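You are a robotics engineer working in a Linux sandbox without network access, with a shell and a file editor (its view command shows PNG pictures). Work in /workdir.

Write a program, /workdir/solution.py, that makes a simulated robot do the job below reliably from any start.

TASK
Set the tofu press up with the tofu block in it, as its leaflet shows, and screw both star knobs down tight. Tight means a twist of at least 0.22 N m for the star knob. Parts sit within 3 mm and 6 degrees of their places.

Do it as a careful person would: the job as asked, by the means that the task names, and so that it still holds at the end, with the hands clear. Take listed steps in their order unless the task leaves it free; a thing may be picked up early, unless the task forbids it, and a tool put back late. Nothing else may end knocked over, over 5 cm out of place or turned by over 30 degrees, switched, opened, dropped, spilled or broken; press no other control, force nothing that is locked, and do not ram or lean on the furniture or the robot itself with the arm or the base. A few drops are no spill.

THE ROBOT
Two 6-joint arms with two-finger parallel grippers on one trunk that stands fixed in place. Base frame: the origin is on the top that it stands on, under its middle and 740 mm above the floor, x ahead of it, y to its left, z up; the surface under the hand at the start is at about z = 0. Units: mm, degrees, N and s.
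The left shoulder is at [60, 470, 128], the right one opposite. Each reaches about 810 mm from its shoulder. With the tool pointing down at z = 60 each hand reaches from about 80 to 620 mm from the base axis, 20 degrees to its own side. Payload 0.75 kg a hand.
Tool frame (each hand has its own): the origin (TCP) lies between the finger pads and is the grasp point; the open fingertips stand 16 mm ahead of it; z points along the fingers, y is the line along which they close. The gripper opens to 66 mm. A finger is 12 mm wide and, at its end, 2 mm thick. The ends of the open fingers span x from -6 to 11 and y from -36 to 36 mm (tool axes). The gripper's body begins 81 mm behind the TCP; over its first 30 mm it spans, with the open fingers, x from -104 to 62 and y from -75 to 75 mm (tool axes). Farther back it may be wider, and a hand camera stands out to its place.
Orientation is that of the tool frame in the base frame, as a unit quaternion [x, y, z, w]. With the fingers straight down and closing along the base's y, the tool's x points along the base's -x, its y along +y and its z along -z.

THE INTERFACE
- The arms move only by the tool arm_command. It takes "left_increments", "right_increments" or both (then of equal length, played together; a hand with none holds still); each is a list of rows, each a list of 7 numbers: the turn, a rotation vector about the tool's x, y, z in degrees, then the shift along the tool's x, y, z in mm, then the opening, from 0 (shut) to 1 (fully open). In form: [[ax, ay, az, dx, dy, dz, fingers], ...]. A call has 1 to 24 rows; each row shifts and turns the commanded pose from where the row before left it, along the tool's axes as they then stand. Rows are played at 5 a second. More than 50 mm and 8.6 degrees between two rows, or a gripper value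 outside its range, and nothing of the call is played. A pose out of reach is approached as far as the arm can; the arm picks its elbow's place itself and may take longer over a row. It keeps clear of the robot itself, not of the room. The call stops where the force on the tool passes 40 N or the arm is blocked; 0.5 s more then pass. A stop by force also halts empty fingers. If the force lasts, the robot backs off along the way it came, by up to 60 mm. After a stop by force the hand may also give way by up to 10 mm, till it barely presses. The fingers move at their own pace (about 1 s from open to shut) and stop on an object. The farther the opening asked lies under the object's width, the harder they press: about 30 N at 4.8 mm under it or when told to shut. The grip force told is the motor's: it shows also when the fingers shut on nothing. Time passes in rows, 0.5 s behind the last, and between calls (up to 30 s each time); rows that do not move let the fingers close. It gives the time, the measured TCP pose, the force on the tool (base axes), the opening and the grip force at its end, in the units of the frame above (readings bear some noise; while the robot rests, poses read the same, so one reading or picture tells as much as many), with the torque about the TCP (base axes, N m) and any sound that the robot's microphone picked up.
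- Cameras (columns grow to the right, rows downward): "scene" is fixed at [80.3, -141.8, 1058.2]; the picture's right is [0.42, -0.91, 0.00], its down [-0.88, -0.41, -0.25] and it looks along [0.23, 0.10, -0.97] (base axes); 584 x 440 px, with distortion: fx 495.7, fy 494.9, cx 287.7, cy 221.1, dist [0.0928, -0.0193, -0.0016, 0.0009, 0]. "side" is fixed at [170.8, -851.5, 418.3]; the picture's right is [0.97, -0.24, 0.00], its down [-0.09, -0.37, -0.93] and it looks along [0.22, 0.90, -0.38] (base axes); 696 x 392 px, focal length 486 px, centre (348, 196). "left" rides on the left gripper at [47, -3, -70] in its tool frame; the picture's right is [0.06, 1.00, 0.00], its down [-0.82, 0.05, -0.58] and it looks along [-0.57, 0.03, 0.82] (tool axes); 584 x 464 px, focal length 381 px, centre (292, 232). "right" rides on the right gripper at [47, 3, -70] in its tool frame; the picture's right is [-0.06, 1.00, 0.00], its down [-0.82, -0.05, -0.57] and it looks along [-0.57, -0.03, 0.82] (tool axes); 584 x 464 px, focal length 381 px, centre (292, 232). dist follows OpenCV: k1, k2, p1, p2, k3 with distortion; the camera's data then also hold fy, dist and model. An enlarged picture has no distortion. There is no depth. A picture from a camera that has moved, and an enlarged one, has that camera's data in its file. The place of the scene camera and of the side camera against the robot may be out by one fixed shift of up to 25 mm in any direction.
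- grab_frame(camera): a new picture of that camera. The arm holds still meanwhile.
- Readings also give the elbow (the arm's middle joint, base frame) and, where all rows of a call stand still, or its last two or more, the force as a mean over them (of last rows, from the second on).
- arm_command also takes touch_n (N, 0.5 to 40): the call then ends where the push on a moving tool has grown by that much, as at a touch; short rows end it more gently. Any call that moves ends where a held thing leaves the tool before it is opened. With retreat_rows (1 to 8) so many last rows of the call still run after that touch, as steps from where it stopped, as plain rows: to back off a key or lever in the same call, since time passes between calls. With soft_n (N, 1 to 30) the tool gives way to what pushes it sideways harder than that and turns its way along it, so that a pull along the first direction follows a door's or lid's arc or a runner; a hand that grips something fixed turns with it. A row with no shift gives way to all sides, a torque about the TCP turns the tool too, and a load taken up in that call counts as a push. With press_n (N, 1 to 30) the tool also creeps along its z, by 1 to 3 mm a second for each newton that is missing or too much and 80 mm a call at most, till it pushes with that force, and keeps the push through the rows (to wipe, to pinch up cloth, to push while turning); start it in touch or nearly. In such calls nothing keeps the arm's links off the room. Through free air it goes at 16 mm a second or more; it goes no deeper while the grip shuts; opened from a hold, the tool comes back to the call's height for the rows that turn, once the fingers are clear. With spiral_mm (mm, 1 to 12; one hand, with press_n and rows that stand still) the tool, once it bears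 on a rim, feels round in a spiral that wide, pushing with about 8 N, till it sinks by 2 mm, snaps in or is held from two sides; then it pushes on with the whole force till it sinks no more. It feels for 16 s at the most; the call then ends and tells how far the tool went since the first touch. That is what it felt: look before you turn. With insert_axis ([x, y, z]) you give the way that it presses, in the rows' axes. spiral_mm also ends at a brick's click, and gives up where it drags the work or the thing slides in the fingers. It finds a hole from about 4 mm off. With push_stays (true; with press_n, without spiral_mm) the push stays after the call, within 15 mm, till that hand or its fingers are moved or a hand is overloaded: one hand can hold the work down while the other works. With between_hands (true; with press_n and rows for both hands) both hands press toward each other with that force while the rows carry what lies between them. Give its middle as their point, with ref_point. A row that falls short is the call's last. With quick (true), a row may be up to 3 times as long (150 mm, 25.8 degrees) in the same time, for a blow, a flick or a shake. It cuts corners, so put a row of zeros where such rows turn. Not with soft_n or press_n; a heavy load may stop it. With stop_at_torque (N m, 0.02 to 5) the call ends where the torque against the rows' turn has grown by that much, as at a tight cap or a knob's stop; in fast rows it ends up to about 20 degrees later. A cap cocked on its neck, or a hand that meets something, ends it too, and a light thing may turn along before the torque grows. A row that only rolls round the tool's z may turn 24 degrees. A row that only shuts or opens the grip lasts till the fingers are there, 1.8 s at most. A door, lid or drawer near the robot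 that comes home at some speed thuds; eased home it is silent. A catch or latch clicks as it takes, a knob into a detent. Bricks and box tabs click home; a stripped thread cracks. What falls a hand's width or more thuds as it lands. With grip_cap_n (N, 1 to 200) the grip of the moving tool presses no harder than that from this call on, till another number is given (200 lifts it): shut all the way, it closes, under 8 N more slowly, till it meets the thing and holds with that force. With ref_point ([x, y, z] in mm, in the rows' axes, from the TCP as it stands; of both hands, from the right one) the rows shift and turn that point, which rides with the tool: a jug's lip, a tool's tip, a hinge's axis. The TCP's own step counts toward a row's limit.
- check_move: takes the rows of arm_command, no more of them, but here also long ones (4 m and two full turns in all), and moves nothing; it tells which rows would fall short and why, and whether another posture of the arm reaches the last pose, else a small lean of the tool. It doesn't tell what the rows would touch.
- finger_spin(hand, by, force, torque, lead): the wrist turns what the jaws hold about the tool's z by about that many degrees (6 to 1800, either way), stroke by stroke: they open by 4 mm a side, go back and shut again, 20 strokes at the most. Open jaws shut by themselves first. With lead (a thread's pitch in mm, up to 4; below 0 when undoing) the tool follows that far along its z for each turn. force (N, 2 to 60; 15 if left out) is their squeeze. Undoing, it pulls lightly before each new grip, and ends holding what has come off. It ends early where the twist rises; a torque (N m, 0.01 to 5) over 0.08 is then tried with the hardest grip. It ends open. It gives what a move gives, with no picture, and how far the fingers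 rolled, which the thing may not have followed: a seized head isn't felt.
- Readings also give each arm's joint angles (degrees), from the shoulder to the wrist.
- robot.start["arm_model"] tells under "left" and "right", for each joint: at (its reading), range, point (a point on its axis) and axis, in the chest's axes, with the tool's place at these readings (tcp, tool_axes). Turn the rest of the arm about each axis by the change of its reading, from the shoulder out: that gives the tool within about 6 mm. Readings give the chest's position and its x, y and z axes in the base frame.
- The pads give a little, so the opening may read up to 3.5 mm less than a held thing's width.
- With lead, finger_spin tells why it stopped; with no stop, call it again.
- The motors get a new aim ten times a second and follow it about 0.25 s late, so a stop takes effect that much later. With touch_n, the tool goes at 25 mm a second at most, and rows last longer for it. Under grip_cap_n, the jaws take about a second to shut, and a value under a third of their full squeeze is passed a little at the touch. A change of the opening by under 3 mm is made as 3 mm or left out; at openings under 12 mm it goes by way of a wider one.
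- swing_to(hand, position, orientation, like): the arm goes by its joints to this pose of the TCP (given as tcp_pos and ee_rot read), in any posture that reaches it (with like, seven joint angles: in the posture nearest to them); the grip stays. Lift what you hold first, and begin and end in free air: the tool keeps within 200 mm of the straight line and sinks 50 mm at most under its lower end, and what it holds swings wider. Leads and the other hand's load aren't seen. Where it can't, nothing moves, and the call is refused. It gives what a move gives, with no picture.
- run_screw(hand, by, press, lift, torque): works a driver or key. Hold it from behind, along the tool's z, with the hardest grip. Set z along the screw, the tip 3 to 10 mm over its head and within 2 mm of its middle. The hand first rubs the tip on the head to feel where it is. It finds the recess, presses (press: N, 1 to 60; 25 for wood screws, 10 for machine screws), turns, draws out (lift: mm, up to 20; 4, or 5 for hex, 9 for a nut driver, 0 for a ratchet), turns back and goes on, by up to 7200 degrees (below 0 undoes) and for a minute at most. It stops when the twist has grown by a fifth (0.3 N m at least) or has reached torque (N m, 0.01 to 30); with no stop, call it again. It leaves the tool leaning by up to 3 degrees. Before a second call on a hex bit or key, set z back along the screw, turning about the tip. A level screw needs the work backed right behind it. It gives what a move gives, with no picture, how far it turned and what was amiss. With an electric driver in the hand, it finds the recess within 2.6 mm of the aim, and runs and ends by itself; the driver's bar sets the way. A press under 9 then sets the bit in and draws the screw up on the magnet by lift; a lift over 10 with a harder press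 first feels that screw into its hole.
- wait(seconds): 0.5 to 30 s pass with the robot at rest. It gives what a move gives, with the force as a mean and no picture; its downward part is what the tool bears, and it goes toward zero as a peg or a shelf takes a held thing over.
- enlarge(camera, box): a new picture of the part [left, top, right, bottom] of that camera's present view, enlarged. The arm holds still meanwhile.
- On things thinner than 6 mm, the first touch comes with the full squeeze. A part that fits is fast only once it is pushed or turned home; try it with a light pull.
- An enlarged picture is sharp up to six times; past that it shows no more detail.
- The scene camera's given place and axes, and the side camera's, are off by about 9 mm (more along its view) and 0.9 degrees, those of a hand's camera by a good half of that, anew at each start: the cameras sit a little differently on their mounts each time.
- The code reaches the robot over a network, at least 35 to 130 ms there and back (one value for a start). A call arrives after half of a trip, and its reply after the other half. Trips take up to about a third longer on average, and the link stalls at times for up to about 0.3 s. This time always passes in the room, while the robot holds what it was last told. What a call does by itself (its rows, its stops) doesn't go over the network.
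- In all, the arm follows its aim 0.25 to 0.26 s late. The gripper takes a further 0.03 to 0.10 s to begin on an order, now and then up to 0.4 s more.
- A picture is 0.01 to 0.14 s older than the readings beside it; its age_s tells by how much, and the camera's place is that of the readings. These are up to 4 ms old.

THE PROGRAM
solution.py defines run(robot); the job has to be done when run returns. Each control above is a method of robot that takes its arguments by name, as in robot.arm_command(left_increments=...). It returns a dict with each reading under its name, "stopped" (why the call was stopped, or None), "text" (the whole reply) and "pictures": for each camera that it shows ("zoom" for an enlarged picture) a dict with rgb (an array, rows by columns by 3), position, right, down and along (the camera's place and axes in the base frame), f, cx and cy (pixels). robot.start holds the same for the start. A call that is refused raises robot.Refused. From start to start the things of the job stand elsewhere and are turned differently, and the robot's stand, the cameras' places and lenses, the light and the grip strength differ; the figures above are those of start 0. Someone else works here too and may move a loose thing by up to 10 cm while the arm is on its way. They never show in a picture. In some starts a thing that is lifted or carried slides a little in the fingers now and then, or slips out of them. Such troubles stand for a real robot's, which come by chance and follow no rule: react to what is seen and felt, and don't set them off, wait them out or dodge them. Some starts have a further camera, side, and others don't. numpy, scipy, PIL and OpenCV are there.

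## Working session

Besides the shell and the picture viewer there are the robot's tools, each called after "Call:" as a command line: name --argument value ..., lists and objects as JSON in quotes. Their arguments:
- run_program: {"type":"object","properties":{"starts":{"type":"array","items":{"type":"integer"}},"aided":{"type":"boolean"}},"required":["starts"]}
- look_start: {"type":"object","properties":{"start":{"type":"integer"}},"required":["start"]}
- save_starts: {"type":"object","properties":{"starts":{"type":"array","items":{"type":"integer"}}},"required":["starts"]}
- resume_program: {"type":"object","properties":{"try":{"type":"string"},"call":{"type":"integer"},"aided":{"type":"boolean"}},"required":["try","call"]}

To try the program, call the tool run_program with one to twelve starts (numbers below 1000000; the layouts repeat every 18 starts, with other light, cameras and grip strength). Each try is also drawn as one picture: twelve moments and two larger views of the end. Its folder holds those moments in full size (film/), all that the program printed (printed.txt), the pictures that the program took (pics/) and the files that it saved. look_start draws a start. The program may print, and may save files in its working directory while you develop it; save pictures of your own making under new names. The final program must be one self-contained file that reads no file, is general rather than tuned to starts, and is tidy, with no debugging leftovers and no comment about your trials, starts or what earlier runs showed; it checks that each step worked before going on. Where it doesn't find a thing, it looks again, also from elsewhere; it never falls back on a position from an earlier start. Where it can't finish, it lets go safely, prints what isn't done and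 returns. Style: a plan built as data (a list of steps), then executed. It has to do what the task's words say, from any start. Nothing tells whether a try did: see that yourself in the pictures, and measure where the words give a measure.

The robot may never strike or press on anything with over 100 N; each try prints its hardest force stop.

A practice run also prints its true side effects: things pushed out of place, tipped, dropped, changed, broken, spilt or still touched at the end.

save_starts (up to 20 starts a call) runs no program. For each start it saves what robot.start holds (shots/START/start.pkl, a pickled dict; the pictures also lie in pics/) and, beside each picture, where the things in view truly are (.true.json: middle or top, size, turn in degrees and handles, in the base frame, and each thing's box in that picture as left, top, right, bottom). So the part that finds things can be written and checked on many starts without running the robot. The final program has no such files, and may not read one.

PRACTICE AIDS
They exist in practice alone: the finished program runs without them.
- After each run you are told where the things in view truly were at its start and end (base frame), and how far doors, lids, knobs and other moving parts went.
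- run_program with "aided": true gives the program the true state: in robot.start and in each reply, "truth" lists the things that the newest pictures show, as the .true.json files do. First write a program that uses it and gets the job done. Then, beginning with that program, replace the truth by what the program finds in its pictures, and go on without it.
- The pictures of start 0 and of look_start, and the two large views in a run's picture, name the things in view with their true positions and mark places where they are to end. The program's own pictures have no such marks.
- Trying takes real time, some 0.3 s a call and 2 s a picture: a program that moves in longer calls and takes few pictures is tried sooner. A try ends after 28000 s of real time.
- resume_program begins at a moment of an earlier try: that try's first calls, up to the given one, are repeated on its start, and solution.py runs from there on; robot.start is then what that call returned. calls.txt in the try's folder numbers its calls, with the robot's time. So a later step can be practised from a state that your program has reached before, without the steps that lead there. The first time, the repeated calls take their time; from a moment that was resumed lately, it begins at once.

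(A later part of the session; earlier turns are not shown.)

```bash
cd /workdir && cat src/a_geometry.py src/b_shapes.py src/d_parts.py
```

```text
import functools
import itertools
from collections import namedtuple

import cv2
import numpy as np
from scipy.spatial import ConvexHull
from scipy.spatial.transform import Rotation

X, Y, Z = np.eye(3)
DEG = np.pi / 180


# ---------------------------------------------------------------- geometry

def unit(v):
    v = np.asarray(v, float)
    return v / np.maximum(np.linalg.norm(v, axis=-1, keepdims=True), 1e-9)


def norm(v):
    return float(np.linalg.norm(v))


def turn(vector):
    """Rotation matrix of a rotation vector in radians."""
    return Rotation.from_rotvec(vector).as_matrix()


def turn_of(matrix):
    return Rotation.from_matrix(matrix).as_rotvec()


def frame(rot=None, pos=(0, 0, 0)):
    out = np.eye(4)
    if rot is not None:
        out[:3, :3] = rot
    out[:3, 3] = pos
    return out


def flat(x, y, yaw=0.0, z=0.0):
    return frame(turn(Z * yaw), (x, y, z))


def inverse(pose):
    return frame(pose[:3, :3].T, -pose[:3, :3].T @ pose[:3, 3])


def apply(pose, points):
    return np.asarray(points, float) @ pose[:3, :3].T + pose[:3, 3]


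def moved(pose, step):
    """The pose turned about its own origin by step[:3] and shifted by step[3:], in world axes."""
    return frame(turn(step[:3]) @ pose[:3, :3], pose[:3, 3] + step[3:])


def step_between(start, end):
    return np.r_[turn_of(end[:3, :3] @ start[:3, :3].T), end[:3, 3] - start[:3, 3]]


def shifted(pose, shift):
    return frame(pose[:3, :3], pose[:3, 3] + shift)


def turned_about(pose, vector, point):
    rot = turn(vector)
    return frame(rot, point - rot @ point) @ pose


def lever(arm):
    """Carries a step (turn, shift) from one point of a rigid thing to the point that lies arm farther."""
    out = np.eye(6)
    out[3:, :3] = np.cross(np.eye(3), arm).T
    return out


def yaw_of(pose):
    return float(np.arctan2(pose[1, 0], pose[0, 0]))


def tilt_of(pose):
    return float(np.arccos(np.clip(pose[2, 2], -1, 1)))


def wrap(angle, period=2 * np.pi):
    return (angle + period / 2) % period - period / 2


def heading(angle):
    return np.array([np.cos(angle), np.sin(angle), 0.0])


def bearing(start, end):
    return float(np.arctan2(end[1] - start[1], end[0] - start[0]))


def pointing_down(facing, lean=0.0):
    """Axes of a tool whose camera looks toward the heading facing, and whose fingers lean that way."""
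    return turn(Z * facing) @ np.diag([-1.0, 1, -1]) @ turn(-Y * lean)


def spread(tilt, yaw, across, height):
    """Covariance of a pose from its standard deviations in degrees and mm."""
    return np.diag(np.square([tilt * DEG, tilt * DEG, yaw * DEG, across, across, height]) + 1e-12)


# ---------------------------------------------------------------- shapes

ANY, WOOD, GREEN, BRIGHT, DARK = range(5)


class Shape:
    """A rigid thing as points along its rounded edges, and as convex solids that hide and block."""

    def __init__(self):
        self.rows = np.zeros((0, 16))
        self.solids, self.corners = [], np.zeros((0, 3))

    def cloud(self):
        """Points on the surface, about 5 mm apart along the edges, for finding clearances."""
        points = np.vstack([self.rows[:, :3] + self.rows[:, 12:13] * unit(self.rows[:, 6:9] + self.rows[:, 9:12]),
                            self.corners])
        return points[np.unique(np.round(points / 5), axis=0, return_index=True)[1]]

    def bounds(self):
        return self.cloud.min(0), self.cloud.max(0)

    def edge(self, points, tangent, face_a, face_b, radius, look, spacing, crease=True):
        rows = np.zeros((len(points), 16))
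        rows[:, 0:3], rows[:, 3:6], rows[:, 6:9], rows[:, 9:12] = points, tangent, face_a, face_b
        rows[:, 12:] = radius, look, spacing, crease
        self.rows = np.vstack([self.rows, rows])

    def line(self, start, end, face_a, face_b, radius, look, crease=True, spacing=1.5, weight=1.0):
        start, end = np.asarray(start, float), np.asarray(end, float)
        count = int(norm(end - start) / spacing)
        if count:
            along = (np.arange(count)[:, None] + 0.5) / count
            self.edge(start + along * (end - start), unit(end - start), face_a, face_b, radius, look,
                      spacing * weight, crease)

    def rim(self, points, normals, z, up, radius, look, spacing, crease=True):
        """A level edge along an outline; up is 1 where the level face looks up, -1 where it looks down."""
        self.edge(points - radius * normals + Z * (z - up * radius), np.cross(Z, normals), Z * up, normals,
                  radius, look, spacing, crease)

    def block(self, size, z0, z1, corner=0.0, bevel=0.0, at=(0, 0), look=ANY, edges="tbv", hollow=False, solid=True):
        """An upright block with rounded corners; edges picks its top, bottom and vertical ones."""
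        half = np.array([size[0] / 2 - corner, size[1] / 2 - corner, 0])
        middle = np.array([at[0], at[1], 0.0])
        spacing = 1.5 if half.any() else 0.6
        points, normals = [], []
        for k in range(4):
            out, onward = heading(k * np.pi / 2), heading((k + 1) * np.pi / 2)
            pivot = middle + half * (out + onward)
            length = 2 * abs(half @ onward)
            for s in np.arange(2.0, length - 1.9, spacing):
                points.append(pivot + corner * out - s * onward)
                normals.append(out)
            count = int(corner * np.pi / 2 / spacing) if corner > 2.5 else 0
            for a in (k + (np.arange(count) + 0.5) / max(count, 1)) * np.pi / 2:
                points.append(pivot + corner * heading(a))
                normals.append(heading(a))
            if "v" in edges:
                self.line(pivot + Z * (z0 + bevel + 0.5), pivot + Z * (z1 - bevel - 0.5), out, onward, corner, look,
                          crease=corner < 2.5, spacing=spacing)
        points, normals = np.array(points), np.array(normals) * (-1 if hollow else 1)
        if "t" in edges:
            self.rim(points, normals, z1, 1, bevel, look, spacing)
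        if "b" in edges:
            self.rim(points, normals, z0, -1, bevel, look, spacing)
        if solid and not hollow:
            self.solid(size, z0, z1, corner, 0.3 * bevel + 0.15, at)

    def lathe(self, profile, at=(0, 0), look=ANY, spacing=0.5):
        """A turned surface through (radius, z) points, listed with the material on the left."""
        profile, middle = np.array(profile, float), np.array([at[0], at[1], 0.0])
        faces = unit(np.diff(profile, axis=0))[:, ::-1] * [1, -1]
        for (radius, z), before, after in zip(profile[1:-1], faces[:-1], faces[1:]):
            count = int(2 * np.pi * radius / spacing)
            out = np.array([heading(a) for a in np.arange(count) * 2 * np.pi / count])
            self.edge(middle + radius * out + z * Z, np.cross(Z, out), before[0] * out + before[1] * Z,
                      after[0] * out + after[1] * Z, 0, look, spacing)
        for (radius, z0), (_, z1), face in zip(profile[:-1], profile[1:], faces):
            for k in range(4 if face[0] > 0.999 else 0):
                self.line(middle + Z * (z0 + 0.3), middle + Z * (z1 - 0.3), heading(k * np.pi / 2),
                          heading((k + 1) * np.pi / 2), radius, look, crease=False, spacing=spacing)

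    def solid(self, size, z0, z1, corner=0.0, inset=0.15, at=(0, 0)):
        count = 4 if corner < 0.3 else 8 if corner < 0.4 * min(size) else 24
        sides = np.array([heading(a) for a in np.arange(count) * 2 * np.pi / count])
        reach = np.abs(sides[:, :2]) @ (np.array(size) / 2 - corner) + corner + sides[:, :2] @ np.array(at, float)
        self.solids.append((np.vstack([sides, Z, -Z]), np.r_[reach, z1, -z0] - inset))

    def hull(self, points):
        planes = np.unique(ConvexHull(points).equations.round(4), axis=0)
        self.solids.append((planes[:, :3], -planes[:, 3]))
        self.corners = np.vstack([self.corners, points])

    def box(self, xs, ys, zs):
        self.hull(list(itertools.product(xs, ys, zs)))

    def distance(self, points, within):
        """A lower bound of the least distance from the points, or within where that is less."""
        low, high = self.bounds
        points = points[np.all((points > low - within - 3) & (points < high + within + 3), axis=1)]
        if not len(points):
            return within
        return min([within] + [float((points @ normals.T - reach).max(1).min()) for normals, reach in self.solids])


def hidden(points, eye, solids):
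    """Which of the points cannot be seen from eye; all are given in the solids' frame."""
    out = np.zeros(len(points), bool)
    rays = eye - points
    for normals, reach in solids:
        room = reach - points @ normals.T
        rate = rays @ normals.T
        rate[np.abs(rate) < 1e-9] = 1e-9
        when = room / rate
        out |= np.where(rate < 0, when, 0).max(1).clip(0.002) < np.where(rate > 0, when, 1).min(1).clip(None, 1)
    return out




def clearance(body, other, within=30.0):
    there = inverse(other.pose) @ body.pose
    return min(other.shape.distance(apply(there, body.shape.cloud), within),
               body.shape.distance(apply(inverse(there), other.shape.cloud), within))
# ---------------------------------------------------------------- the parts of the press (mm)

BASE_TOP, ROD_AT, ROD_TOP = 20.0, 90.0, 132.5


def base_shape():
    shape = Shape()
    shape.block((224, 140), 7.8, BASE_TOP, corner=2, bevel=2, look=WOOD)
    shape.block((221.5, 137), 0, 7.8, corner=0.5, bevel=0.5, edges="b")
    shape.block((153, 117), BASE_TOP, BASE_TOP + 5, corner=0.4, bevel=0.4, edges="tb", solid=False)
    shape.block((143, 107), BASE_TOP, BASE_TOP + 5, bevel=0.4, edges="tb", hollow=True)
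    for side in (1, -1):
        shape.solid((153, 5), BASE_TOP, BASE_TOP + 5, inset=0.3, at=(0, side * 56))
        shape.solid((5, 117), BASE_TOP, BASE_TOP + 5, inset=0.3, at=(side * 74, 0))
        at = (side * ROD_AT, 0)
        shape.lathe([(3.9, BASE_TOP), (3.9, ROD_TOP - 0.9), (3.0, ROD_TOP), (0, ROD_TOP)], at)
        shape.solid((8, 8), BASE_TOP, ROD_TOP - 0.5, 4, 0.3, at)
    return shape


def pan_shape():
    shape = Shape()
    shape.block((140, 104), 0, 22, corner=8, bevel=0.8, look=BRIGHT, edges="t", solid=False)
    shape.block((140, 104), 0, 22, corner=8, bevel=4, look=BRIGHT, edges="bv", solid=False)
    shape.block((134, 98), 0, 22, corner=5, bevel=0.8, edges="t", hollow=True)
    shape.solid((140, 104), 0, 3, 8, 1.4)
    for side in (1, -1):
        shape.solid((128, 3), 2, 22, inset=0.5, at=(0, side * 50.5))
        shape.solid((3, 92), 2, 22, inset=0.5, at=(side * 68.5, 0))
    return shape


def grid_shape():
    shape = Shape()
    shape.block((128, 88), 0, 8, corner=0.8, bevel=0.8, look=GREEN)
    for side in (1, -1):
        shape.block((4.5, 32), 7, 38, corner=1.5, bevel=1.5, at=(side * 56.6, 0), look=GREEN, edges="tv")
        for gap in range(-3, 4):
            y = gap * 11.44 + side * 2.5
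            shape.line((-53, y, 7.2), (53, y, 7.2), Z, -side * Y, 0.8, ANY, weight=0.3)
    return shape


def tofu_shape():
    shape = Shape()
    shape.block((98, 56), 0, 42, corner=2.4, bevel=2.4, look=BRIGHT)
    return shape


def board_shape():
    shape = Shape()
    shape.block((216, 80), 0, 14, look=WOOD)
    shape.block((80, 18), 13, 34, corner=2.5, bevel=2.5, edges="tv")
    for side in (1, -1):
        shape.lathe([(9, 14), (5, 14), (5, 0)], (side * ROD_AT, 0))
    return shape


def ring_shape(diameter, height):
    shape, outer = Shape(), diameter / 2
    shape.lathe([(4.5, 0), (outer - 0.6, 0), (outer, 0.6), (outer, height - 0.6), (outer - 0.6, height),
                 (5.1, height), (4.5, height - 0.6), (4.5, 0)])
    shape.solid((diameter, diameter), 0, height - 0.4, outer, 0.3)
    return shape


def knob_shape():
    shape, angles = Shape(), np.arange(240) * np.pi / 120
    outline = np.array([(17.85 + 2.15 * np.cos(5 * a)) * heading(a) for a in angles])
    normals = np.cross(unit(np.roll(outline, -1, 0) - np.roll(outline, 1, 0)), Z)
    shape.rim(outline, normals, 21.4, 1, 1.8, DARK, 0.5)
    shape.rim(outline, normals, 12, -1, 1.8, DARK, 0.5)
    shape.lathe([(0, 0), (9.85, 0), (9.85, 12)], look=DARK)
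    shape.solid((31, 31), 12, 21.4, 15.5, 0.7)
    shape.solid((19.7, 19.7), 0, 12, 9.85, 0.3)
    for lobe in range(5):
        shape.solid((12, 12), 12, 21.4, 6, 0.7, 14 * heading(lobe * 72 * DEG)[:2])
    return shape




def leaflet_shape():
    """The leaning leaflet; its origin is the middle of its lower edge and x points away from the robot."""
    shape, up = Shape(), unit([134, 0, 265])
    front = np.cross(up, Y)
    shape.line((0, -210, 1), (0, 210, 1), front, -up, 0, BRIGHT, spacing=6)
    for side in (1, -1):
        shape.line((0, side * 210, 0), (134, side * 210, 265), unit(front + side * Y * 0.1), unit(side * Y * 0.1 - front), 0,
                   BRIGHT, spacing=6)
    shape.hull([(x, y, z) for x, z in ((0, 0), (134, 267), (145, 267), (200, 0)) for y in (-212, 212)])
    return shape


def column_shape(*tiers):
    """A part of the robot's stand, from (diameter, height) pairs."""
    shape = Shape()
    for diameter, height in tiers:
        shape.block((diameter, diameter), 0, height, corner=diameter / 2, edges="t")
    return shape


Grip = namedtuple("Grip", "tip facing width cost")
Sign = namedtuple("Sign", "look level outline angles cell area", defaults=[((-80, -620), (740, 660))])
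Kind = namedtuple("Kind", "name shape height round sign grips spare squeeze give foot", defaults=((), 0, 200, 5, 0))


def grips(tips, facings, width, cost=0.0):
    """Ways to grip: where the fingertips go, which way the camera faces, how wide the part is there."""
    return [Grip(np.array(tip, float), facing * DEG, width, cost) for tip in tips for facing in facings]


AROUND = range(0, 360, 30)
HALF_TURN = np.arange(0, 180, 5) * DEG
LOWER_EDGE = np.array([((0, y), (-1, 0)) for y in range(-208, 209, 2)]
                      + [((x, k * 210), (0, k)) for x in range(2, 22) for k in (1, -1)], float).swapaxes(0, 1)
PAN_RIM = np.concatenate([oblong(132, 96), oblong(142, 106) * [[[1]], [[-1]]]], axis=1)
HOLE = Sign(ANY, 16, circle(4.5), [0.0], 1.2)

LEAFLET = Kind("leaflet", leaflet_shape(), 265, False,
               Sign(BRIGHT, 0, LOWER_EDGE, np.arange(-20, 21, 2) * DEG, 3, ((300, -450), (610, 550))))
BASE = Kind("base", base_shape(), ROD_TOP, False, Sign(WOOD, 15, oblong(226, 142), HALF_TURN, 3))
PAN = Kind("drip pan", pan_shape(), 22, False, Sign(ANY, 22, PAN_RIM, np.arange(0, 180, 3) * DEG, 2),
           grips([(-38, 50.5, 8.5), (-38, -50.5, 8.5)], [0], 3) + grips([(38, 50.5, 8.5), (38, -50.5, 8.5)], [180], 3)
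           + grips([(0, 50.5, 8.5), (0, -50.5, 8.5)], (0, 180), 3, 3.0), spare=22)
GRID = Kind("draining grid", grid_shape(), 38, False, Sign(GREEN, 7, oblong(129, 89), HALF_TURN, 3),
            grips([(56.6, 0, 19)], [180], 32) + grips([(-56.6, 0, 19)], [0], 32)
            + grips([(56.6, 0, 21), (-56.6, 0, 21)], (90, 270), 4.5, 2.0), spare=20)
TOFU = Kind("tofu block", tofu_shape(), 42, False, Sign(BRIGHT, 44, oblong(98, 56), HALF_TURN, 3),
            grips([(0, 0, 15)], (0, 180), 56) + grips([(8, 0, 15), (-8, 0, 15)], (0, 180), 56, 1.0),
            spare=10, squeeze=4.5, give=18, foot=4)
BOARD = Kind("pressing board", board_shape(), 34, False, Sign(WOOD, 8, oblong(218, 83), HALF_TURN, 3),
             grips([(0, 0, 17)], (0, 180), 18) + grips([(15, 0, 17), (-15, 0, 17)], (0, 180), 18, 1.0), spare=22)
COLLAR = Kind("steel collar", ring_shape(30, 8), 8, True, HOLE._replace(level=8), grips([(0, 0, 1.0)], AROUND, 30), 16)
SLEEVE = Kind("spacer sleeve", ring_shape(20, 24), 24, True, HOLE._replace(level=24), grips([(0, 0, 7)], AROUND, 20), 18)
KNOB = Kind("star knob", knob_shape(), 21.4, True, Sign(DARK, 17, circle(18.5), [0.0], 2),
            grips([(0, 0, 8)], range(0, 360, 36), 38.8), 16)
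INVENTORY = [LEAFLET, BASE, BOARD, PAN, GRID, TOFU, KNOB, KNOB, COLLAR, COLLAR, SLEEVE, SLEEVE]


# ---------------------------------------------------------------- the gripper (tool frame, mm)

FULL_GAP, FINGERTIP = 66.0, 16.0


def finger_outline(gap):
    """The edges of both fingers that the hand's own camera sees against the room."""
    shape, eye = Shape(), np.array([47.0, 0, -70])
    edges = [((7.9, 2.8, 14.4), (16.0, 18.3, -24), X), ((-1.0, -0.07, 15.9), (5.0, 0.08, 16.2), Z),
             ((-2.85, 0.15, 14.4), (-16.2, 3.74, -24), -Y)]
    for side, (start, end, outward) in itertools.product((1, -1), edges):
        start, end = ((np.array(p) + Y * gap / 2) * [1, side, 1] for p in (start, end))
        sight = unit(eye - start)
        normal = unit(np.cross(end - start, sight))
        normal *= np.sign(normal @ (outward * [1, side, 1]))
        shape.line(start, end, unit(normal + sight), unit(normal - sight), 0, DARK, spacing=0.3)
    return shape


@functools.lru_cache(None)
def finger_shape(gap, margin=0.0):
    shape = Shape()
    sections = ((FINGERTIP + margin, -3.5, 7.6, 2.2), (-24, -16.5, 17, 18.5), (-48, -27, 28, 23), (-78, -23, 23, 22))
    for side in (1, -1):
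        shape.hull([(x, side * (y + gap / 2), z) for z, low, high, thick in sections
                    for x in (low - margin, high + margin) for y in (-margin, thick + margin)])
    return shape


@functools.lru_cache(None)
def hand_shape(gap):
    shape = Shape()
    shape.solids, shape.corners = list(finger_shape(gap).solids), finger_shape(gap).corners
    shape.box((-22, 22), (-76, 76), (-100, -76))
    shape.box((-32, 32), (-76, 76), (-104, -97))
    shape.box((20, 64), (-14, 14), (-97, -69))
    shape.box((-116, -20), (-23, 23), (-140, -94))
    shape.box((-36, 36), (-36, 36), (-235, -100))
    return shape
```

```bash
cd /workdir && cat src/c_vision.py src/e_belief.py
```

```text
# ---------------------------------------------------------------- fitting shapes to pictures

class Body:
    """A shape at a pose."""

    def __init__(self, shape, pose):
        self.shape, self.pose = shape, pose


def camera_pose(picture):
    axes = np.column_stack([picture["right"], picture["down"], picture["along"]])
    left, _, right = np.linalg.svd(axes)
    return frame(left @ right, picture["position"])


def table_tint(rgb):
    """Colour of the nearly grey pixels, which are mostly table, scaled to a mean of one."""
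    pixels = rgb[::4, ::4].reshape(-1, 3).astype(np.float32)
    level = pixels.mean(1)
    grey = (level > 70) & (level < 215) & (np.ptp(pixels, axis=1) < 0.33 * level)
    if grey.sum() < 50:
        return np.ones(3, np.float32)
    return np.median(pixels[grey] / level[grey, None], axis=0)


class View:
    """A picture without distortion, white balanced, and the camera that took it."""

    def __init__(self, picture, eye, tint=None):
        rgb = np.ascontiguousarray(picture["rgb"])
        self.f, self.centre = float(picture["f"]), np.array([picture["cx"], picture["cy"]], float) - 0.5
        if picture.get("dist") is not None and np.any(picture["dist"]):
            cx, cy = self.centre
            lens = np.array([[self.f, 0, cx], [0, picture.get("fy", self.f), cy], [0, 0, 1]])
            rgb = cv2.undistort(rgb, lens, np.array(picture["dist"], float), None,
                                np.array([[self.f, 0, cx], [0, self.f, cy], [0, 0, 1]]))
        self.tint = table_tint(rgb) if tint is None else tint
        self.rgb = rgb.astype(np.float32) / self.tint.astype(np.float32)
        self.eye, self.size = eye, np.array(rgb.shape[1::-1])
        red, green, blue = cv2.split(self.rgb)
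        self.grey = (red + green + blue) / 3
        self.channels = cv2.merge([self.grey, 0.7 * (red - blue), 0.9 * (green - (red + blue) / 2)])
        self.smooth = cv2.GaussianBlur(self.channels, (0, 0), 0.8)
        self.cache = {}

    def project(self, points):
        local = apply(inverse(self.eye.pose), points)
        return self.f * local[..., :2] / np.maximum(local[..., 2:], 1.0) + self.centre

    def rays(self, pixels):
        flat_rays = (np.asarray(pixels, float) - self.centre) / self.f
        return np.concatenate([flat_rays, np.ones_like(flat_rays[..., :1])], -1) @ self.eye.pose[:3, :3].T

    def on_level(self, pixels, z):
        rays, origin = self.rays(pixels), self.eye.pose[:3, 3]
        return origin + rays * (z - origin[2]) / np.minimum(rays[..., 2:], -1e-3)

    def inside(self, pixels, margin=0.0):
        return np.all((pixels >= margin) & (pixels <= self.size - 1 - margin), axis=-1)

    def mask(self, look):
        """How much each pixel looks like a material, from 0 to 1."""
        if look not in self.cache:
            red, green, blue = cv2.split(cv2.GaussianBlur(self.rgb, (0, 0), 0.8))
            grey = (red + green + blue) / 3
            if look == WOOD:
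                value = np.minimum(((red - blue) / (grey + 20) - 0.3) / 0.2, (red - green) / (grey + 20) / 0.1)
            elif look == GREEN:
                value = ((green - np.maximum(red, blue)) / (grey + 20) - 0.1) / 0.15
            elif look == BRIGHT:
                value = (np.minimum(green, blue * 1.2) - 90) / 140
            else:
                value = (105 - np.maximum(np.maximum(red, green), blue)) / 45
            self.cache[look] = value.clip(0, 1)
        return self.cache[look]

    def response(self, look, blur):
        """For 16 outward directions, how near each pixel lies to such an edge; also the maps' pixel size."""
        if (look, blur) not in self.cache:
            cell = max(1, int(blur / 1.5))
            angles = np.arange(16) * np.pi / 8

            def shrink(image):
                return cv2.GaussianBlur(image, (0, 0), blur)[::cell, ::cell]

            if look == ANY:
                smooth = cv2.GaussianBlur(self.channels, (0, 0), 1.2)
                gx, gy = (cv2.Sobel(smooth, cv2.CV_32F, 1 - k, k, scale=1 / 8) for k in (0, 1))
                xx, yy, xy = (gx * gx).sum(2), (gy * gy).sum(2), (gx * gy).sum(2)
                weight = 1 / (xx + yy + 16) * np.sqrt(blur / 2 + 0.5)
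                cos, sin = shrink((xx - yy) * weight), shrink(2 * xy * weight)
                maps = [cos * np.cos(2 * a) + sin * np.sin(2 * a) for a in angles]
            else:
                smooth = shrink(self.mask(look)) * (2.5 * blur / cell)
                gx, gy = (cv2.Sobel(smooth, cv2.CV_32F, 1 - k, k, scale=1 / 8) for k in (0, 1))
                maps = [-gx * np.cos(a) - gy * np.sin(a) for a in angles]
            maps = np.pad(np.array(maps, np.float32).clip(0, 1), ((0, 0), (1, 1), (1, 1)), constant_values=0.1)
            self.cache[look, blur] = maps, cell
        return self.cache[look, blur]


class Outline:
    """The edge points of a body that a view should show, with their pixels and how these move with the body."""

    def __init__(self, view, body, others=(), pitch=6.0):
        rows, eye = body.shape.rows, apply(inverse(body.pose), view.eye.pose[:3, 3])
        sight = eye - rows[:, 0:3]
        distance = np.linalg.norm(sight, axis=1)
        sight = sight / distance[:, None]
        facing_a, facing_b = (sight * rows[:, 6:9]).sum(1), (sight * rows[:, 9:12]).sum(1)
        border = facing_a * facing_b < 0
        crease = (facing_a > 0.12) & (facing_b > 0.12) & (rows[:, 15] > 0)
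        across = np.cross(rows[:, 3:6], sight)
        share = (rows[:, 14] * np.linalg.norm(across, axis=1) * view.f / distance / pitch).clip(0, 1) * (border | crease)
        keep = np.diff(np.floor(np.r_[0.5, np.cumsum(share) + 0.5])) > 0
        rows, border, across = rows[keep], border[keep], unit(across[keep])
        middle = unit(rows[:, 6:9] + rows[:, 9:12])
        across *= np.where((across * middle).sum(1) < 0, -1, 1)[:, None]
        local = rows[:, 0:3] + rows[:, 12:13] * np.where(border[:, None], across, middle)
        points = apply(body.pose, local)
        pixels = view.project(points)
        keep = view.inside(pixels, 4) & (apply(inverse(view.eye.pose), points)[:, 2] > 20)
        for other in (body, *others):
            back = inverse(other.pose)
            keep[keep] = ~hidden(apply(back, points[keep]), apply(back, view.eye.pose[:3, 3]), other.shape.solids)
        self.view, self.body = view, body
        self.points, self.pixels, self.rows = points[keep], pixels[keep], rows[keep]
        self.border = border[keep]
        self.looks = np.where(self.border, self.rows[:, 13], ANY).astype(int)
        seen = apply(inverse(view.eye.pose), self.points)
        gain = np.zeros((len(seen), 2, 3))
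        gain[:, 0, 0] = gain[:, 1, 1] = 1
        gain[:, :, 2] = -seen[:, :2] / seen[:, 2:]
        self.gain = (gain * (view.f / seen[:, 2])[:, None, None]) @ view.eye.pose[:3, :3].T
        tangent, outward = (np.einsum("nij,nj->ni", self.gain, v @ body.pose[:3, :3].T)
                            for v in (self.rows[:, 3:6], across[keep]))
        self.tangents = unit(tangent)
        self.normals = self.tangents[:, ::-1] * [1, -1]
        self.normals *= np.where((self.normals * outward).sum(1) < 0, -1, 1)[:, None]

    def __len__(self):
        return len(self.points)

    def motion(self):
        """Pixel shift of each point for a small step of the body."""
        arm = (self.points - self.body.pose[:3, 3])[:, None, :]
        return np.concatenate([np.cross(arm, self.gain), self.gain], axis=2)

    def measure(self, reach):
        """Finds up to four edges across each point: their offsets in pixels and their strengths."""
        span = max(reach, 9) + 2
        steps = np.arange(-span, span + 1, dtype=np.float32)
        spots = [((self.pixels + side * self.tangents)[:, None] + steps[:, None] * self.normals[:, None])
                 .astype(np.float32) for side in (0.0, -2.0, 2.0)]
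        profile = sum(cv2.remap(self.view.smooth, s, None, cv2.INTER_CUBIC, borderMode=cv2.BORDER_REPLICATE)
                      for s in spots) / 3
        slope = np.linalg.norm(profile[:, 2:] - profile[:, :-2], axis=2) / 2
        grain = 2.0 + 2.5 * np.percentile(slope, 35, axis=1, keepdims=True).clip(0, 3)
        before, here, after = slope[:, :-2], slope[:, 1:-1], slope[:, 2:]
        peaks = np.where((here > before) & (here >= after) & (np.abs(steps[2:-2]) <= reach), here, 0)
        strengths = peaks ** 2 / (peaks ** 2 + grain ** 2) * np.sqrt(peaks / (here.max(1, keepdims=True) + 1e-6))
        self.telling = np.zeros(len(self), bool)
        for look in {WOOD, GREEN, DARK} & set(self.looks):
            material = cv2.remap(self.view.mask(look), spots[0], None, cv2.INTER_LINEAR, borderMode=cv2.BORDER_REPLICATE)
            drop = (material[:, :-4] - material[:, 4:]).clip(0, 0.6) / 0.6
            telling = (self.looks == look) & (drop.max(1) > 0.6)
            strengths[telling] = (drop * (0.3 + strengths) * (peaks > 0))[telling].clip(0, 1)
            self.telling |= telling
        best = np.argsort(-strengths, axis=1)[:, :4]
        bend = np.minimum(before - 2 * here + after, -1e-6)
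        self.offsets = np.take_along_axis(steps[2:-2] + (0.5 * (before - after) / bend).clip(-0.5, 0.5), best, 1)
        self.strengths = np.take_along_axis(strengths, best, 1)

    def agreement(self, within=1.5):
        """For each point, whether the picture has an edge there."""
        self.measure(int(within) + 2)
        return ((np.abs(self.offsets) < within) & (self.strengths > 0.2)).any(1)


def search(body, views, others, cov, blurs, seed=0):
    """Moves the body, by about as much as cov allows, to where its outlines best meet the pictures' edges."""
    random = np.random.default_rng(seed)
    start, information = body.pose, np.linalg.inv(cov)
    for blur in blurs:
        outlines = [o for o in (Outline(view, body, others, 8) for view in views) if len(o)]
        count = sum(map(len, outlines))
        if count < 8:
            return
        thin = count // 200 + 1
        groups = []
        for o in outlines:
            bins = np.round(np.arctan2(o.normals[:, 1], o.normals[:, 0]) * 8 / np.pi).astype(int) % 16
            jacobian = o.motion()
            for look in {ANY, *o.looks}:
                pick = np.flatnonzero((o.looks == look) | (look == ANY))[::thin]
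                maps, cell = o.view.response(look, blur)
                weight = min(1.0, 4 / blur) if look == ANY else 1.0
                groups.append((maps, bins[pick, None], o.pixels[pick] / cell + 1.5, jacobian[pick] / cell, weight))
        total = sum(len(g[1]) * g[4] for g in groups)
        mean, so_far = np.zeros(6), step_between(start, body.pose)
        for _ in range(5):
            steps = random.standard_normal((600, 6)) @ np.linalg.cholesky(cov + 1e-14 * np.eye(6)).T + mean
            steps[0] = mean
            scores = -0.003 * (((steps + so_far) @ information) * (steps + so_far)).sum(1)
            for maps, bins, pixels, jacobian, weight in groups:
                spots = (pixels[:, :, None] + jacobian @ steps.T).astype(np.int32)
                scores += maps[bins, spots[:, 1].clip(0, maps.shape[1] - 1),
                               spots[:, 0].clip(0, maps.shape[2] - 1)].sum(0) * weight / total
            elite = steps[np.argsort(-scores)[:30]]
            mean = elite[:10].mean(0)
            cov = 0.15 * cov + 1.2 * (elite - mean).T @ (elite - mean) / len(elite)
        body.pose = moved(body.pose, mean)
        cov = 2 * cov + 0.004 * np.linalg.inv(information)


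def refine(body, views, others, expected, cov, widths):
    """Fits the body to the edges near its outlines and gives the covariance that is left."""
    normal = prior = np.linalg.inv(cov)
    for width in widths:
        outlines = [o for o in (Outline(view, body, others) for view in views) if len(o)]
        if not outlines:
            break
        for o in outlines:
            o.measure(int(2.5 * width) + 1)
        jacobian = np.vstack([np.einsum("ni,nij->nj", o.normals, o.motion()) for o in outlines])
        offsets, strengths = np.vstack([o.offsets for o in outlines]), np.vstack([o.strengths for o in outlines])
        trust = np.concatenate([np.where(o.telling, 1.0, np.where(o.border, 1.0, 0.4) * min(1.0, 1.5 / width))
                                for o in outlines])[:, None] / np.clip(width, 2, 3) ** 2
        pull, step = prior @ step_between(body.pose, expected), np.zeros(6)
        for _ in range(6):
            likely = strengths * np.exp(-0.5 * ((offsets - (jacobian @ step)[:, None]) / width) ** 2)
            weights = likely / (likely.sum(1, keepdims=True) + 0.15) * trust
            normal = prior + jacobian.T @ (jacobian * weights.sum(1)[:, None])
            step = np.linalg.solve(normal, pull + jacobian.T @ (weights * offsets).sum(1))
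        body.pose = moved(body.pose, step)
    return np.linalg.inv(normal)


def support(body, views, others):
    """The share of the outline points that lie on an edge, and how many points there are."""
    outlines = [Outline(view, body, others) for view in views]
    hits = np.concatenate([np.zeros(0, bool)] + [o.agreement() for o in outlines if len(o)])
    return (float(hits.mean()) if len(hits) else 0.0), len(hits)


class Fit:
    """The best match of a shape to the views, given where it is expected and how surely; near narrows the search."""

    def __init__(self, shape, expected, cov, views, others=(), tries=2, near=None):
        self.expected, self.prior, near = expected, cov, cov if near is None else near
        self.pose, self.cov, self.share, self.count, self.surprise = expected, cov, 0.0, 0, 0.0
        outlines = [o for o in (Outline(view, Body(shape, expected), others, 12) for view in views) if len(o)]
        if not outlines:
            return
        motion = np.vstack([o.motion() for o in outlines])
        doubt = np.sqrt(np.einsum("nij,jk,nik->n", motion, near, motion).mean() / 2)
        blurs = [blur for blur in (24, 12, 6) if doubt > 0.9 * blur] + [3]
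        best = -np.inf
        for seed in range(tries + 1):
            body = Body(shape, expected)
            if seed:
                search(body, views, others, 2 * near, blurs[(seed - 1) % 2:] or blurs, seed)
            elif doubt > 8:
                continue
            fitted = refine(body, views, others, expected, cov, (4, 2.5, 1.5, 1.0))
            share, count = support(body, views, others)
            step = step_between(expected, body.pose)
            surprise = float(step @ np.linalg.solve(cov, step))
            merit = share * count / (count + 15) - 0.003 * surprise
            if merit > best:
                best, self.pose, self.cov = merit, body.pose, fitted
                self.share, self.count, self.surprise = share, count, surprise
            if self.share > 0.8 and self.surprise < 15:
                break


def sightings(view, look, level, outline, angles, cell, area, count):
    """Poses at which a level outline of this look shows best in the view, as (score, pose), the best first."""
    border = np.array(list(itertools.product((0, view.size[0]), (0, view.size[1]))))
    corners = view.on_level(border, level)[:, :2]
    low, high = np.maximum(corners.min(0), area[0]), np.minimum(corners.max(0), area[1])
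    if np.any(high - low < 20 * cell):
        return []
    xs, ys = np.meshgrid(*(np.arange(a, b, cell) for a, b in zip(low, high)))
    pixels = view.project(np.dstack([xs, ys, np.full_like(xs, level)])).astype(np.float32)
    material = 1 - np.log(view.grey.clip(0) + 25) / 2 if look == ANY else view.mask(look)
    chart = cv2.remap(material.astype(np.float32), pixels, None, cv2.INTER_LINEAR, borderMode=cv2.BORDER_REPLICATE)
    chart = cv2.GaussianBlur(chart, (0, 0), 1.1)
    slopes = [cv2.Sobel(chart, cv2.CV_32F, 1 - k, k, scale=1 / 8) for k in (0, 1)]
    weight = view.inside(pixels, 3) / np.sqrt(slopes[0] ** 2 + slopes[1] ** 2 + 0.035 ** 2)
    slopes = [(slope * weight).astype(np.float32) for slope in slopes]
    points, normals = outline
    half = int(np.linalg.norm(points, axis=1).max() / cell) + 2
    best, best_angle = np.full(chart.shape, -1.0), np.zeros(chart.shape)
    for angle in angles:
        rot = turn(Z * angle)[:2, :2]
        spots = np.round(points @ rot.T / cell).astype(int) + half
        score = 0
        for slope, inward in zip(slopes, -rot @ normals.T):
            kernel = np.zeros((2 * half + 1, 2 * half + 1), np.float32)
            np.add.at(kernel, (spots[:, 1], spots[:, 0]), inward / len(points))
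            score = score + cv2.filter2D(slope, -1, kernel, borderType=cv2.BORDER_CONSTANT)
        best_angle[score > best] = angle
        best = np.maximum(best, score)
    found = []
    for _ in range(count):
        at = np.unravel_index(best.argmax(), best.shape)
        found.append((float(best[at]), flat(xs[at], ys[at], best_angle[at], level)))
        best[np.hypot(xs - xs[at], ys - ys[at]) < 18] = -1
    return found


def oblong(length, width):
    """Points along the sides of a rectangle, with their outward normals."""
    sides = [((s, k * width / 2), (0, k)) for s in np.arange(2 - length / 2, length / 2 - 1) for k in (1, -1)]
    sides += [((k * length / 2, s), (k, 0)) for s in np.arange(2 - width / 2, width / 2 - 1) for k in (1, -1)]
    return np.array(sides, float).swapaxes(0, 1)


def circle(radius):
    normals = np.array([heading(a)[:2] for a in np.arange(48) * np.pi / 24])
    return radius * normals, normals


# ---------------------------------------------------------------- what is known, and how surely

class Belief:
    """One Kalman filter over the errors of the arms, the cameras and the parts, six numbers to a block."""

    SIZE = 6 * 21

    def __init__(self):
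        self.cov, self.correctors = np.zeros((self.SIZE, self.SIZE)), []

    def claim(self, correct, cov):
        block = slice(6 * len(self.correctors), 6 * len(self.correctors) + 6)
        self.correctors.append(correct)
        self.cov[block, block] = cov
        return block

    def loosen(self, block, cov, keep=1.0):
        self.cov[block] *= keep
        self.cov[:, block] *= keep
        self.cov[block, block] += cov

    def update(self, jacobian, fit):
        gain = self.cov @ jacobian.T @ np.linalg.inv(fit.prior)
        change = gain @ step_between(fit.expected, fit.pose)
        self.cov += np.diag((0.04 * change) ** 2) - gain @ (fit.prior - fit.cov) @ gain.T
        self.cov = (self.cov + self.cov.T) / 2
        for correct, step in zip(self.correctors, change.reshape(-1, 6)):
            correct(step)


class Node:
    """A part or a camera whose pose is estimated. It rides on its parent, where it has one."""

    def __init__(self, belief, local, cov, parent=None, shape=None):
        self.belief, self.local, self.parent, self.shape = belief, local, parent, shape
        self.block = belief.claim(self.correct, cov)

    @property
    def pose(self):
        return self.local if self.parent is None else self.parent.pose @ self.local

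    def correct(self, step):
        self.local = moved(self.local, step)

    def parent_axes(self):
        return np.eye(6) if self.parent is None else np.kron(np.eye(2), self.parent.pose[:3, :3])

    def jacobian(self, at):
        """How the errors turn this node and shift the point of it that lies at the given place."""
        out = np.zeros((6, Belief.SIZE)) if self.parent is None else self.parent.jacobian(at)
        out[:, self.block] += lever(at - self.pose[:3, 3]) @ self.parent_axes()
        return out

    def put(self, pose, cov, parent=None):
        """Forgets what was known and starts from this pose; cov is given in world axes."""
        self.parent = parent
        self.local = pose if parent is None else inverse(parent.pose) @ pose
        self.belief.loosen(self.block, self.parent_axes().T @ cov @ self.parent_axes(), keep=0)

    def loosen(self, cov):
        self.belief.loosen(self.block, self.parent_axes().T @ cov @ self.parent_axes())

    def fit(self, views, others=(), near=None):
        """Matches the shape to views that one camera took from one place."""
        eye, pose = views[0].eye, self.pose
        jacobian = self.jacobian(pose[:3, 3]) - eye.jacobian(pose[:3, 3])
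        seen = np.vstack([Outline(view, self, others, 20).points for view in views])
        middle = seen.mean(0) if len(seen) else pose[:3, 3]
        sight = middle - eye.pose[:3, 3]
        noise = spread(0.12, 0.12, 0.08, 0.08)
        noise[3:, 3:] += np.outer(sight, sight) * 0.003 ** 2
        carry = lever(pose[:3, 3] - middle)
        prior = jacobian @ self.belief.cov @ jacobian.T + carry @ noise @ carry.T
        fit = Fit(self.shape, pose, prior, views, others, near=near)
        fit.accept = lambda: self.belief.update(jacobian, fit)
        return fit


class Part(Node):
    """One of the things of the job; found says whether its pose is known at all."""

    def __init__(self, belief, kind):
        super().__init__(belief, np.eye(4), np.zeros((6, 6)), shape=kind.shape)
        self.kind, self.name, self.found = kind, kind.name, False

    def outline_points(self):
        return apply(self.pose, self.shape.cloud)


class Posture:
    """Where an arm's joints lie when its tool has a given pose."""

    UPPER, FORE, HAND = 305.8, 300.0, 200.0

    def __init__(self, shoulder, tool):
        self.shoulder, self.tool = shoulder, tool
        along = tool[:3, 2]
        self.wrist = tool[:3, 3] - self.HAND * along
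        line = self.wrist - shoulder
        self.span, self.bearing = norm(line), float(np.arctan2(line[1], line[0]))
        sideways = heading(self.bearing + np.pi / 2)
        part = (self.UPPER ** 2 - self.FORE ** 2 + self.span ** 2) / (2 * self.span)
        rise = np.sqrt(max(self.UPPER ** 2 - part ** 2, 0))
        self.elbow = shoulder + (part * line + rise * np.cross(line, sideways)) / self.span
        fore = unit(self.wrist - self.elbow)
        hinge = unit(np.cross(fore, along))
        hinge = hinge if hinge @ sideways >= 0 else -hinge
        self.twist = float(np.arctan2(np.cross(sideways, hinge) @ fore, sideways @ hinge))
        self.pitch = float(np.arctan2(np.cross(fore, along) @ hinge, fore @ along))
        self.roll = float(np.arctan2(np.cross(hinge, tool[:3, 1]) @ along, hinge @ tool[:3, 1]))
        self.axes = np.array([Z, sideways, sideways, fore, hinge, along])
        self.points = np.array([shoulder, shoulder, self.elbow, self.wrist, self.wrist, self.wrist])

    def bent(self, angles):
        """The tool's pose with each joint turned by so much more."""
        pose = self.tool
        for vector, point in zip((self.axes * angles[:, None])[::-1], self.points[::-1]):
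            pose = turned_about(pose, vector, point)
        return pose

    def jacobian(self, at):
        return np.vstack([self.axes.T, np.cross(self.axes, at - self.points).T])

    def strain(self):
        """Under 1 where the joints have room to spare; grows toward their limits."""
        outward = (self.wrist - self.shoulder) @ heading(self.bearing)
        return max((self.span - 520) / 76, (260 - self.span) / 90, (170 - outward) / 90, abs(self.roll) / (165 * DEG),
                   abs(self.twist) / (80 * DEG), abs(self.pitch - 69 * DEG) / (52 * DEG), abs(self.bearing) / (135 * DEG))

    def links(self):
        """Points along the arm's links."""
        along = np.linspace(0, 1, 7)[:, None]
        return np.vstack([self.shoulder + along * (self.elbow - self.shoulder), self.elbow + along * (self.wrist - self.elbow),
                          self.wrist + along[:5] * (self.tool[:3, 3] - self.wrist)])


class Arm:
    """An arm whose joints truly stand off their readings, by a fixed offset and a slack that changes as it moves."""

    OFFSET = np.diag(np.square([1.3, 1.0, 2.5, 2.5, 2.5, 2.5]) * DEG ** 2)
    SLACK = np.diag(np.square([0.07, 0.07, 0.1, 0.15, 0.2, 0.15]) * DEG ** 2)

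    def __init__(self, belief, name, start):
        self.belief, self.name = belief, name
        self.side = 1 if name == "left" else -1
        self.shoulder = np.array(start["chest position"], float) + start["arm_model"][name]["point"][1]
        self.offset, self.slack, self.read = np.zeros(6), np.zeros(6), None
        self.offset_block = belief.claim(lambda step: self.correct(step, 0), self.OFFSET)
        self.slack_block = belief.claim(lambda step: self.correct(0, step), self.SLACK)
        self.note(start)
        mount = inverse(self.read) @ camera_pose(start["pictures"][name])
        self.camera = Node(belief, mount, spread(0.45, 0.45, 4.5, 4.5), self)
        self.fingers = Node(belief, np.eye(4), spread(0.3, 0.3, 0.5, 0.5), self, finger_outline(FULL_GAP))
        self.opening, self.held, self.grip, self.held_gap = FULL_GAP, None, None, 0.0

    def correct(self, offset, slack):
        self.offset, self.slack = self.offset + offset, self.slack + slack
        self.pose = Posture(self.shoulder, self.read).bent(self.offset + self.slack)
        self.posture = Posture(self.shoulder, self.pose)

    def jacobian(self, at):
        out = np.zeros((6, Belief.SIZE))
        out[:, self.offset_block] = out[:, self.slack_block] = self.posture.jacobian(at)
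        return out

    def note(self, reply):
        read = frame(Rotation.from_quat(reply[self.name + "_ee_rot"]).as_matrix(), reply[self.name + "_tcp_pos"])
        step = np.zeros(6) if self.read is None else step_between(self.read, read)
        keep = np.exp(-norm(step[3:]) / 350 - norm(step[:3]) / (80 * DEG))
        self.belief.loosen(self.slack_block, (1 - keep ** 2) * self.SLACK, keep)
        self.read, self.gap = read, float(reply[self.name + "_finger_gap"])
        self.force = np.array(reply[self.name + "_contact_force"], float)
        self.twist = float(np.array(reply[self.name + "_ft_torque"]) @ read[:3, 2])
        self.correct(0, (keep - 1) * self.slack)

    def reading_for(self, pose):
        """What the tool reads when it truly has this pose."""
        return Posture(self.shoulder, pose).bent(-self.offset - self.slack)
```

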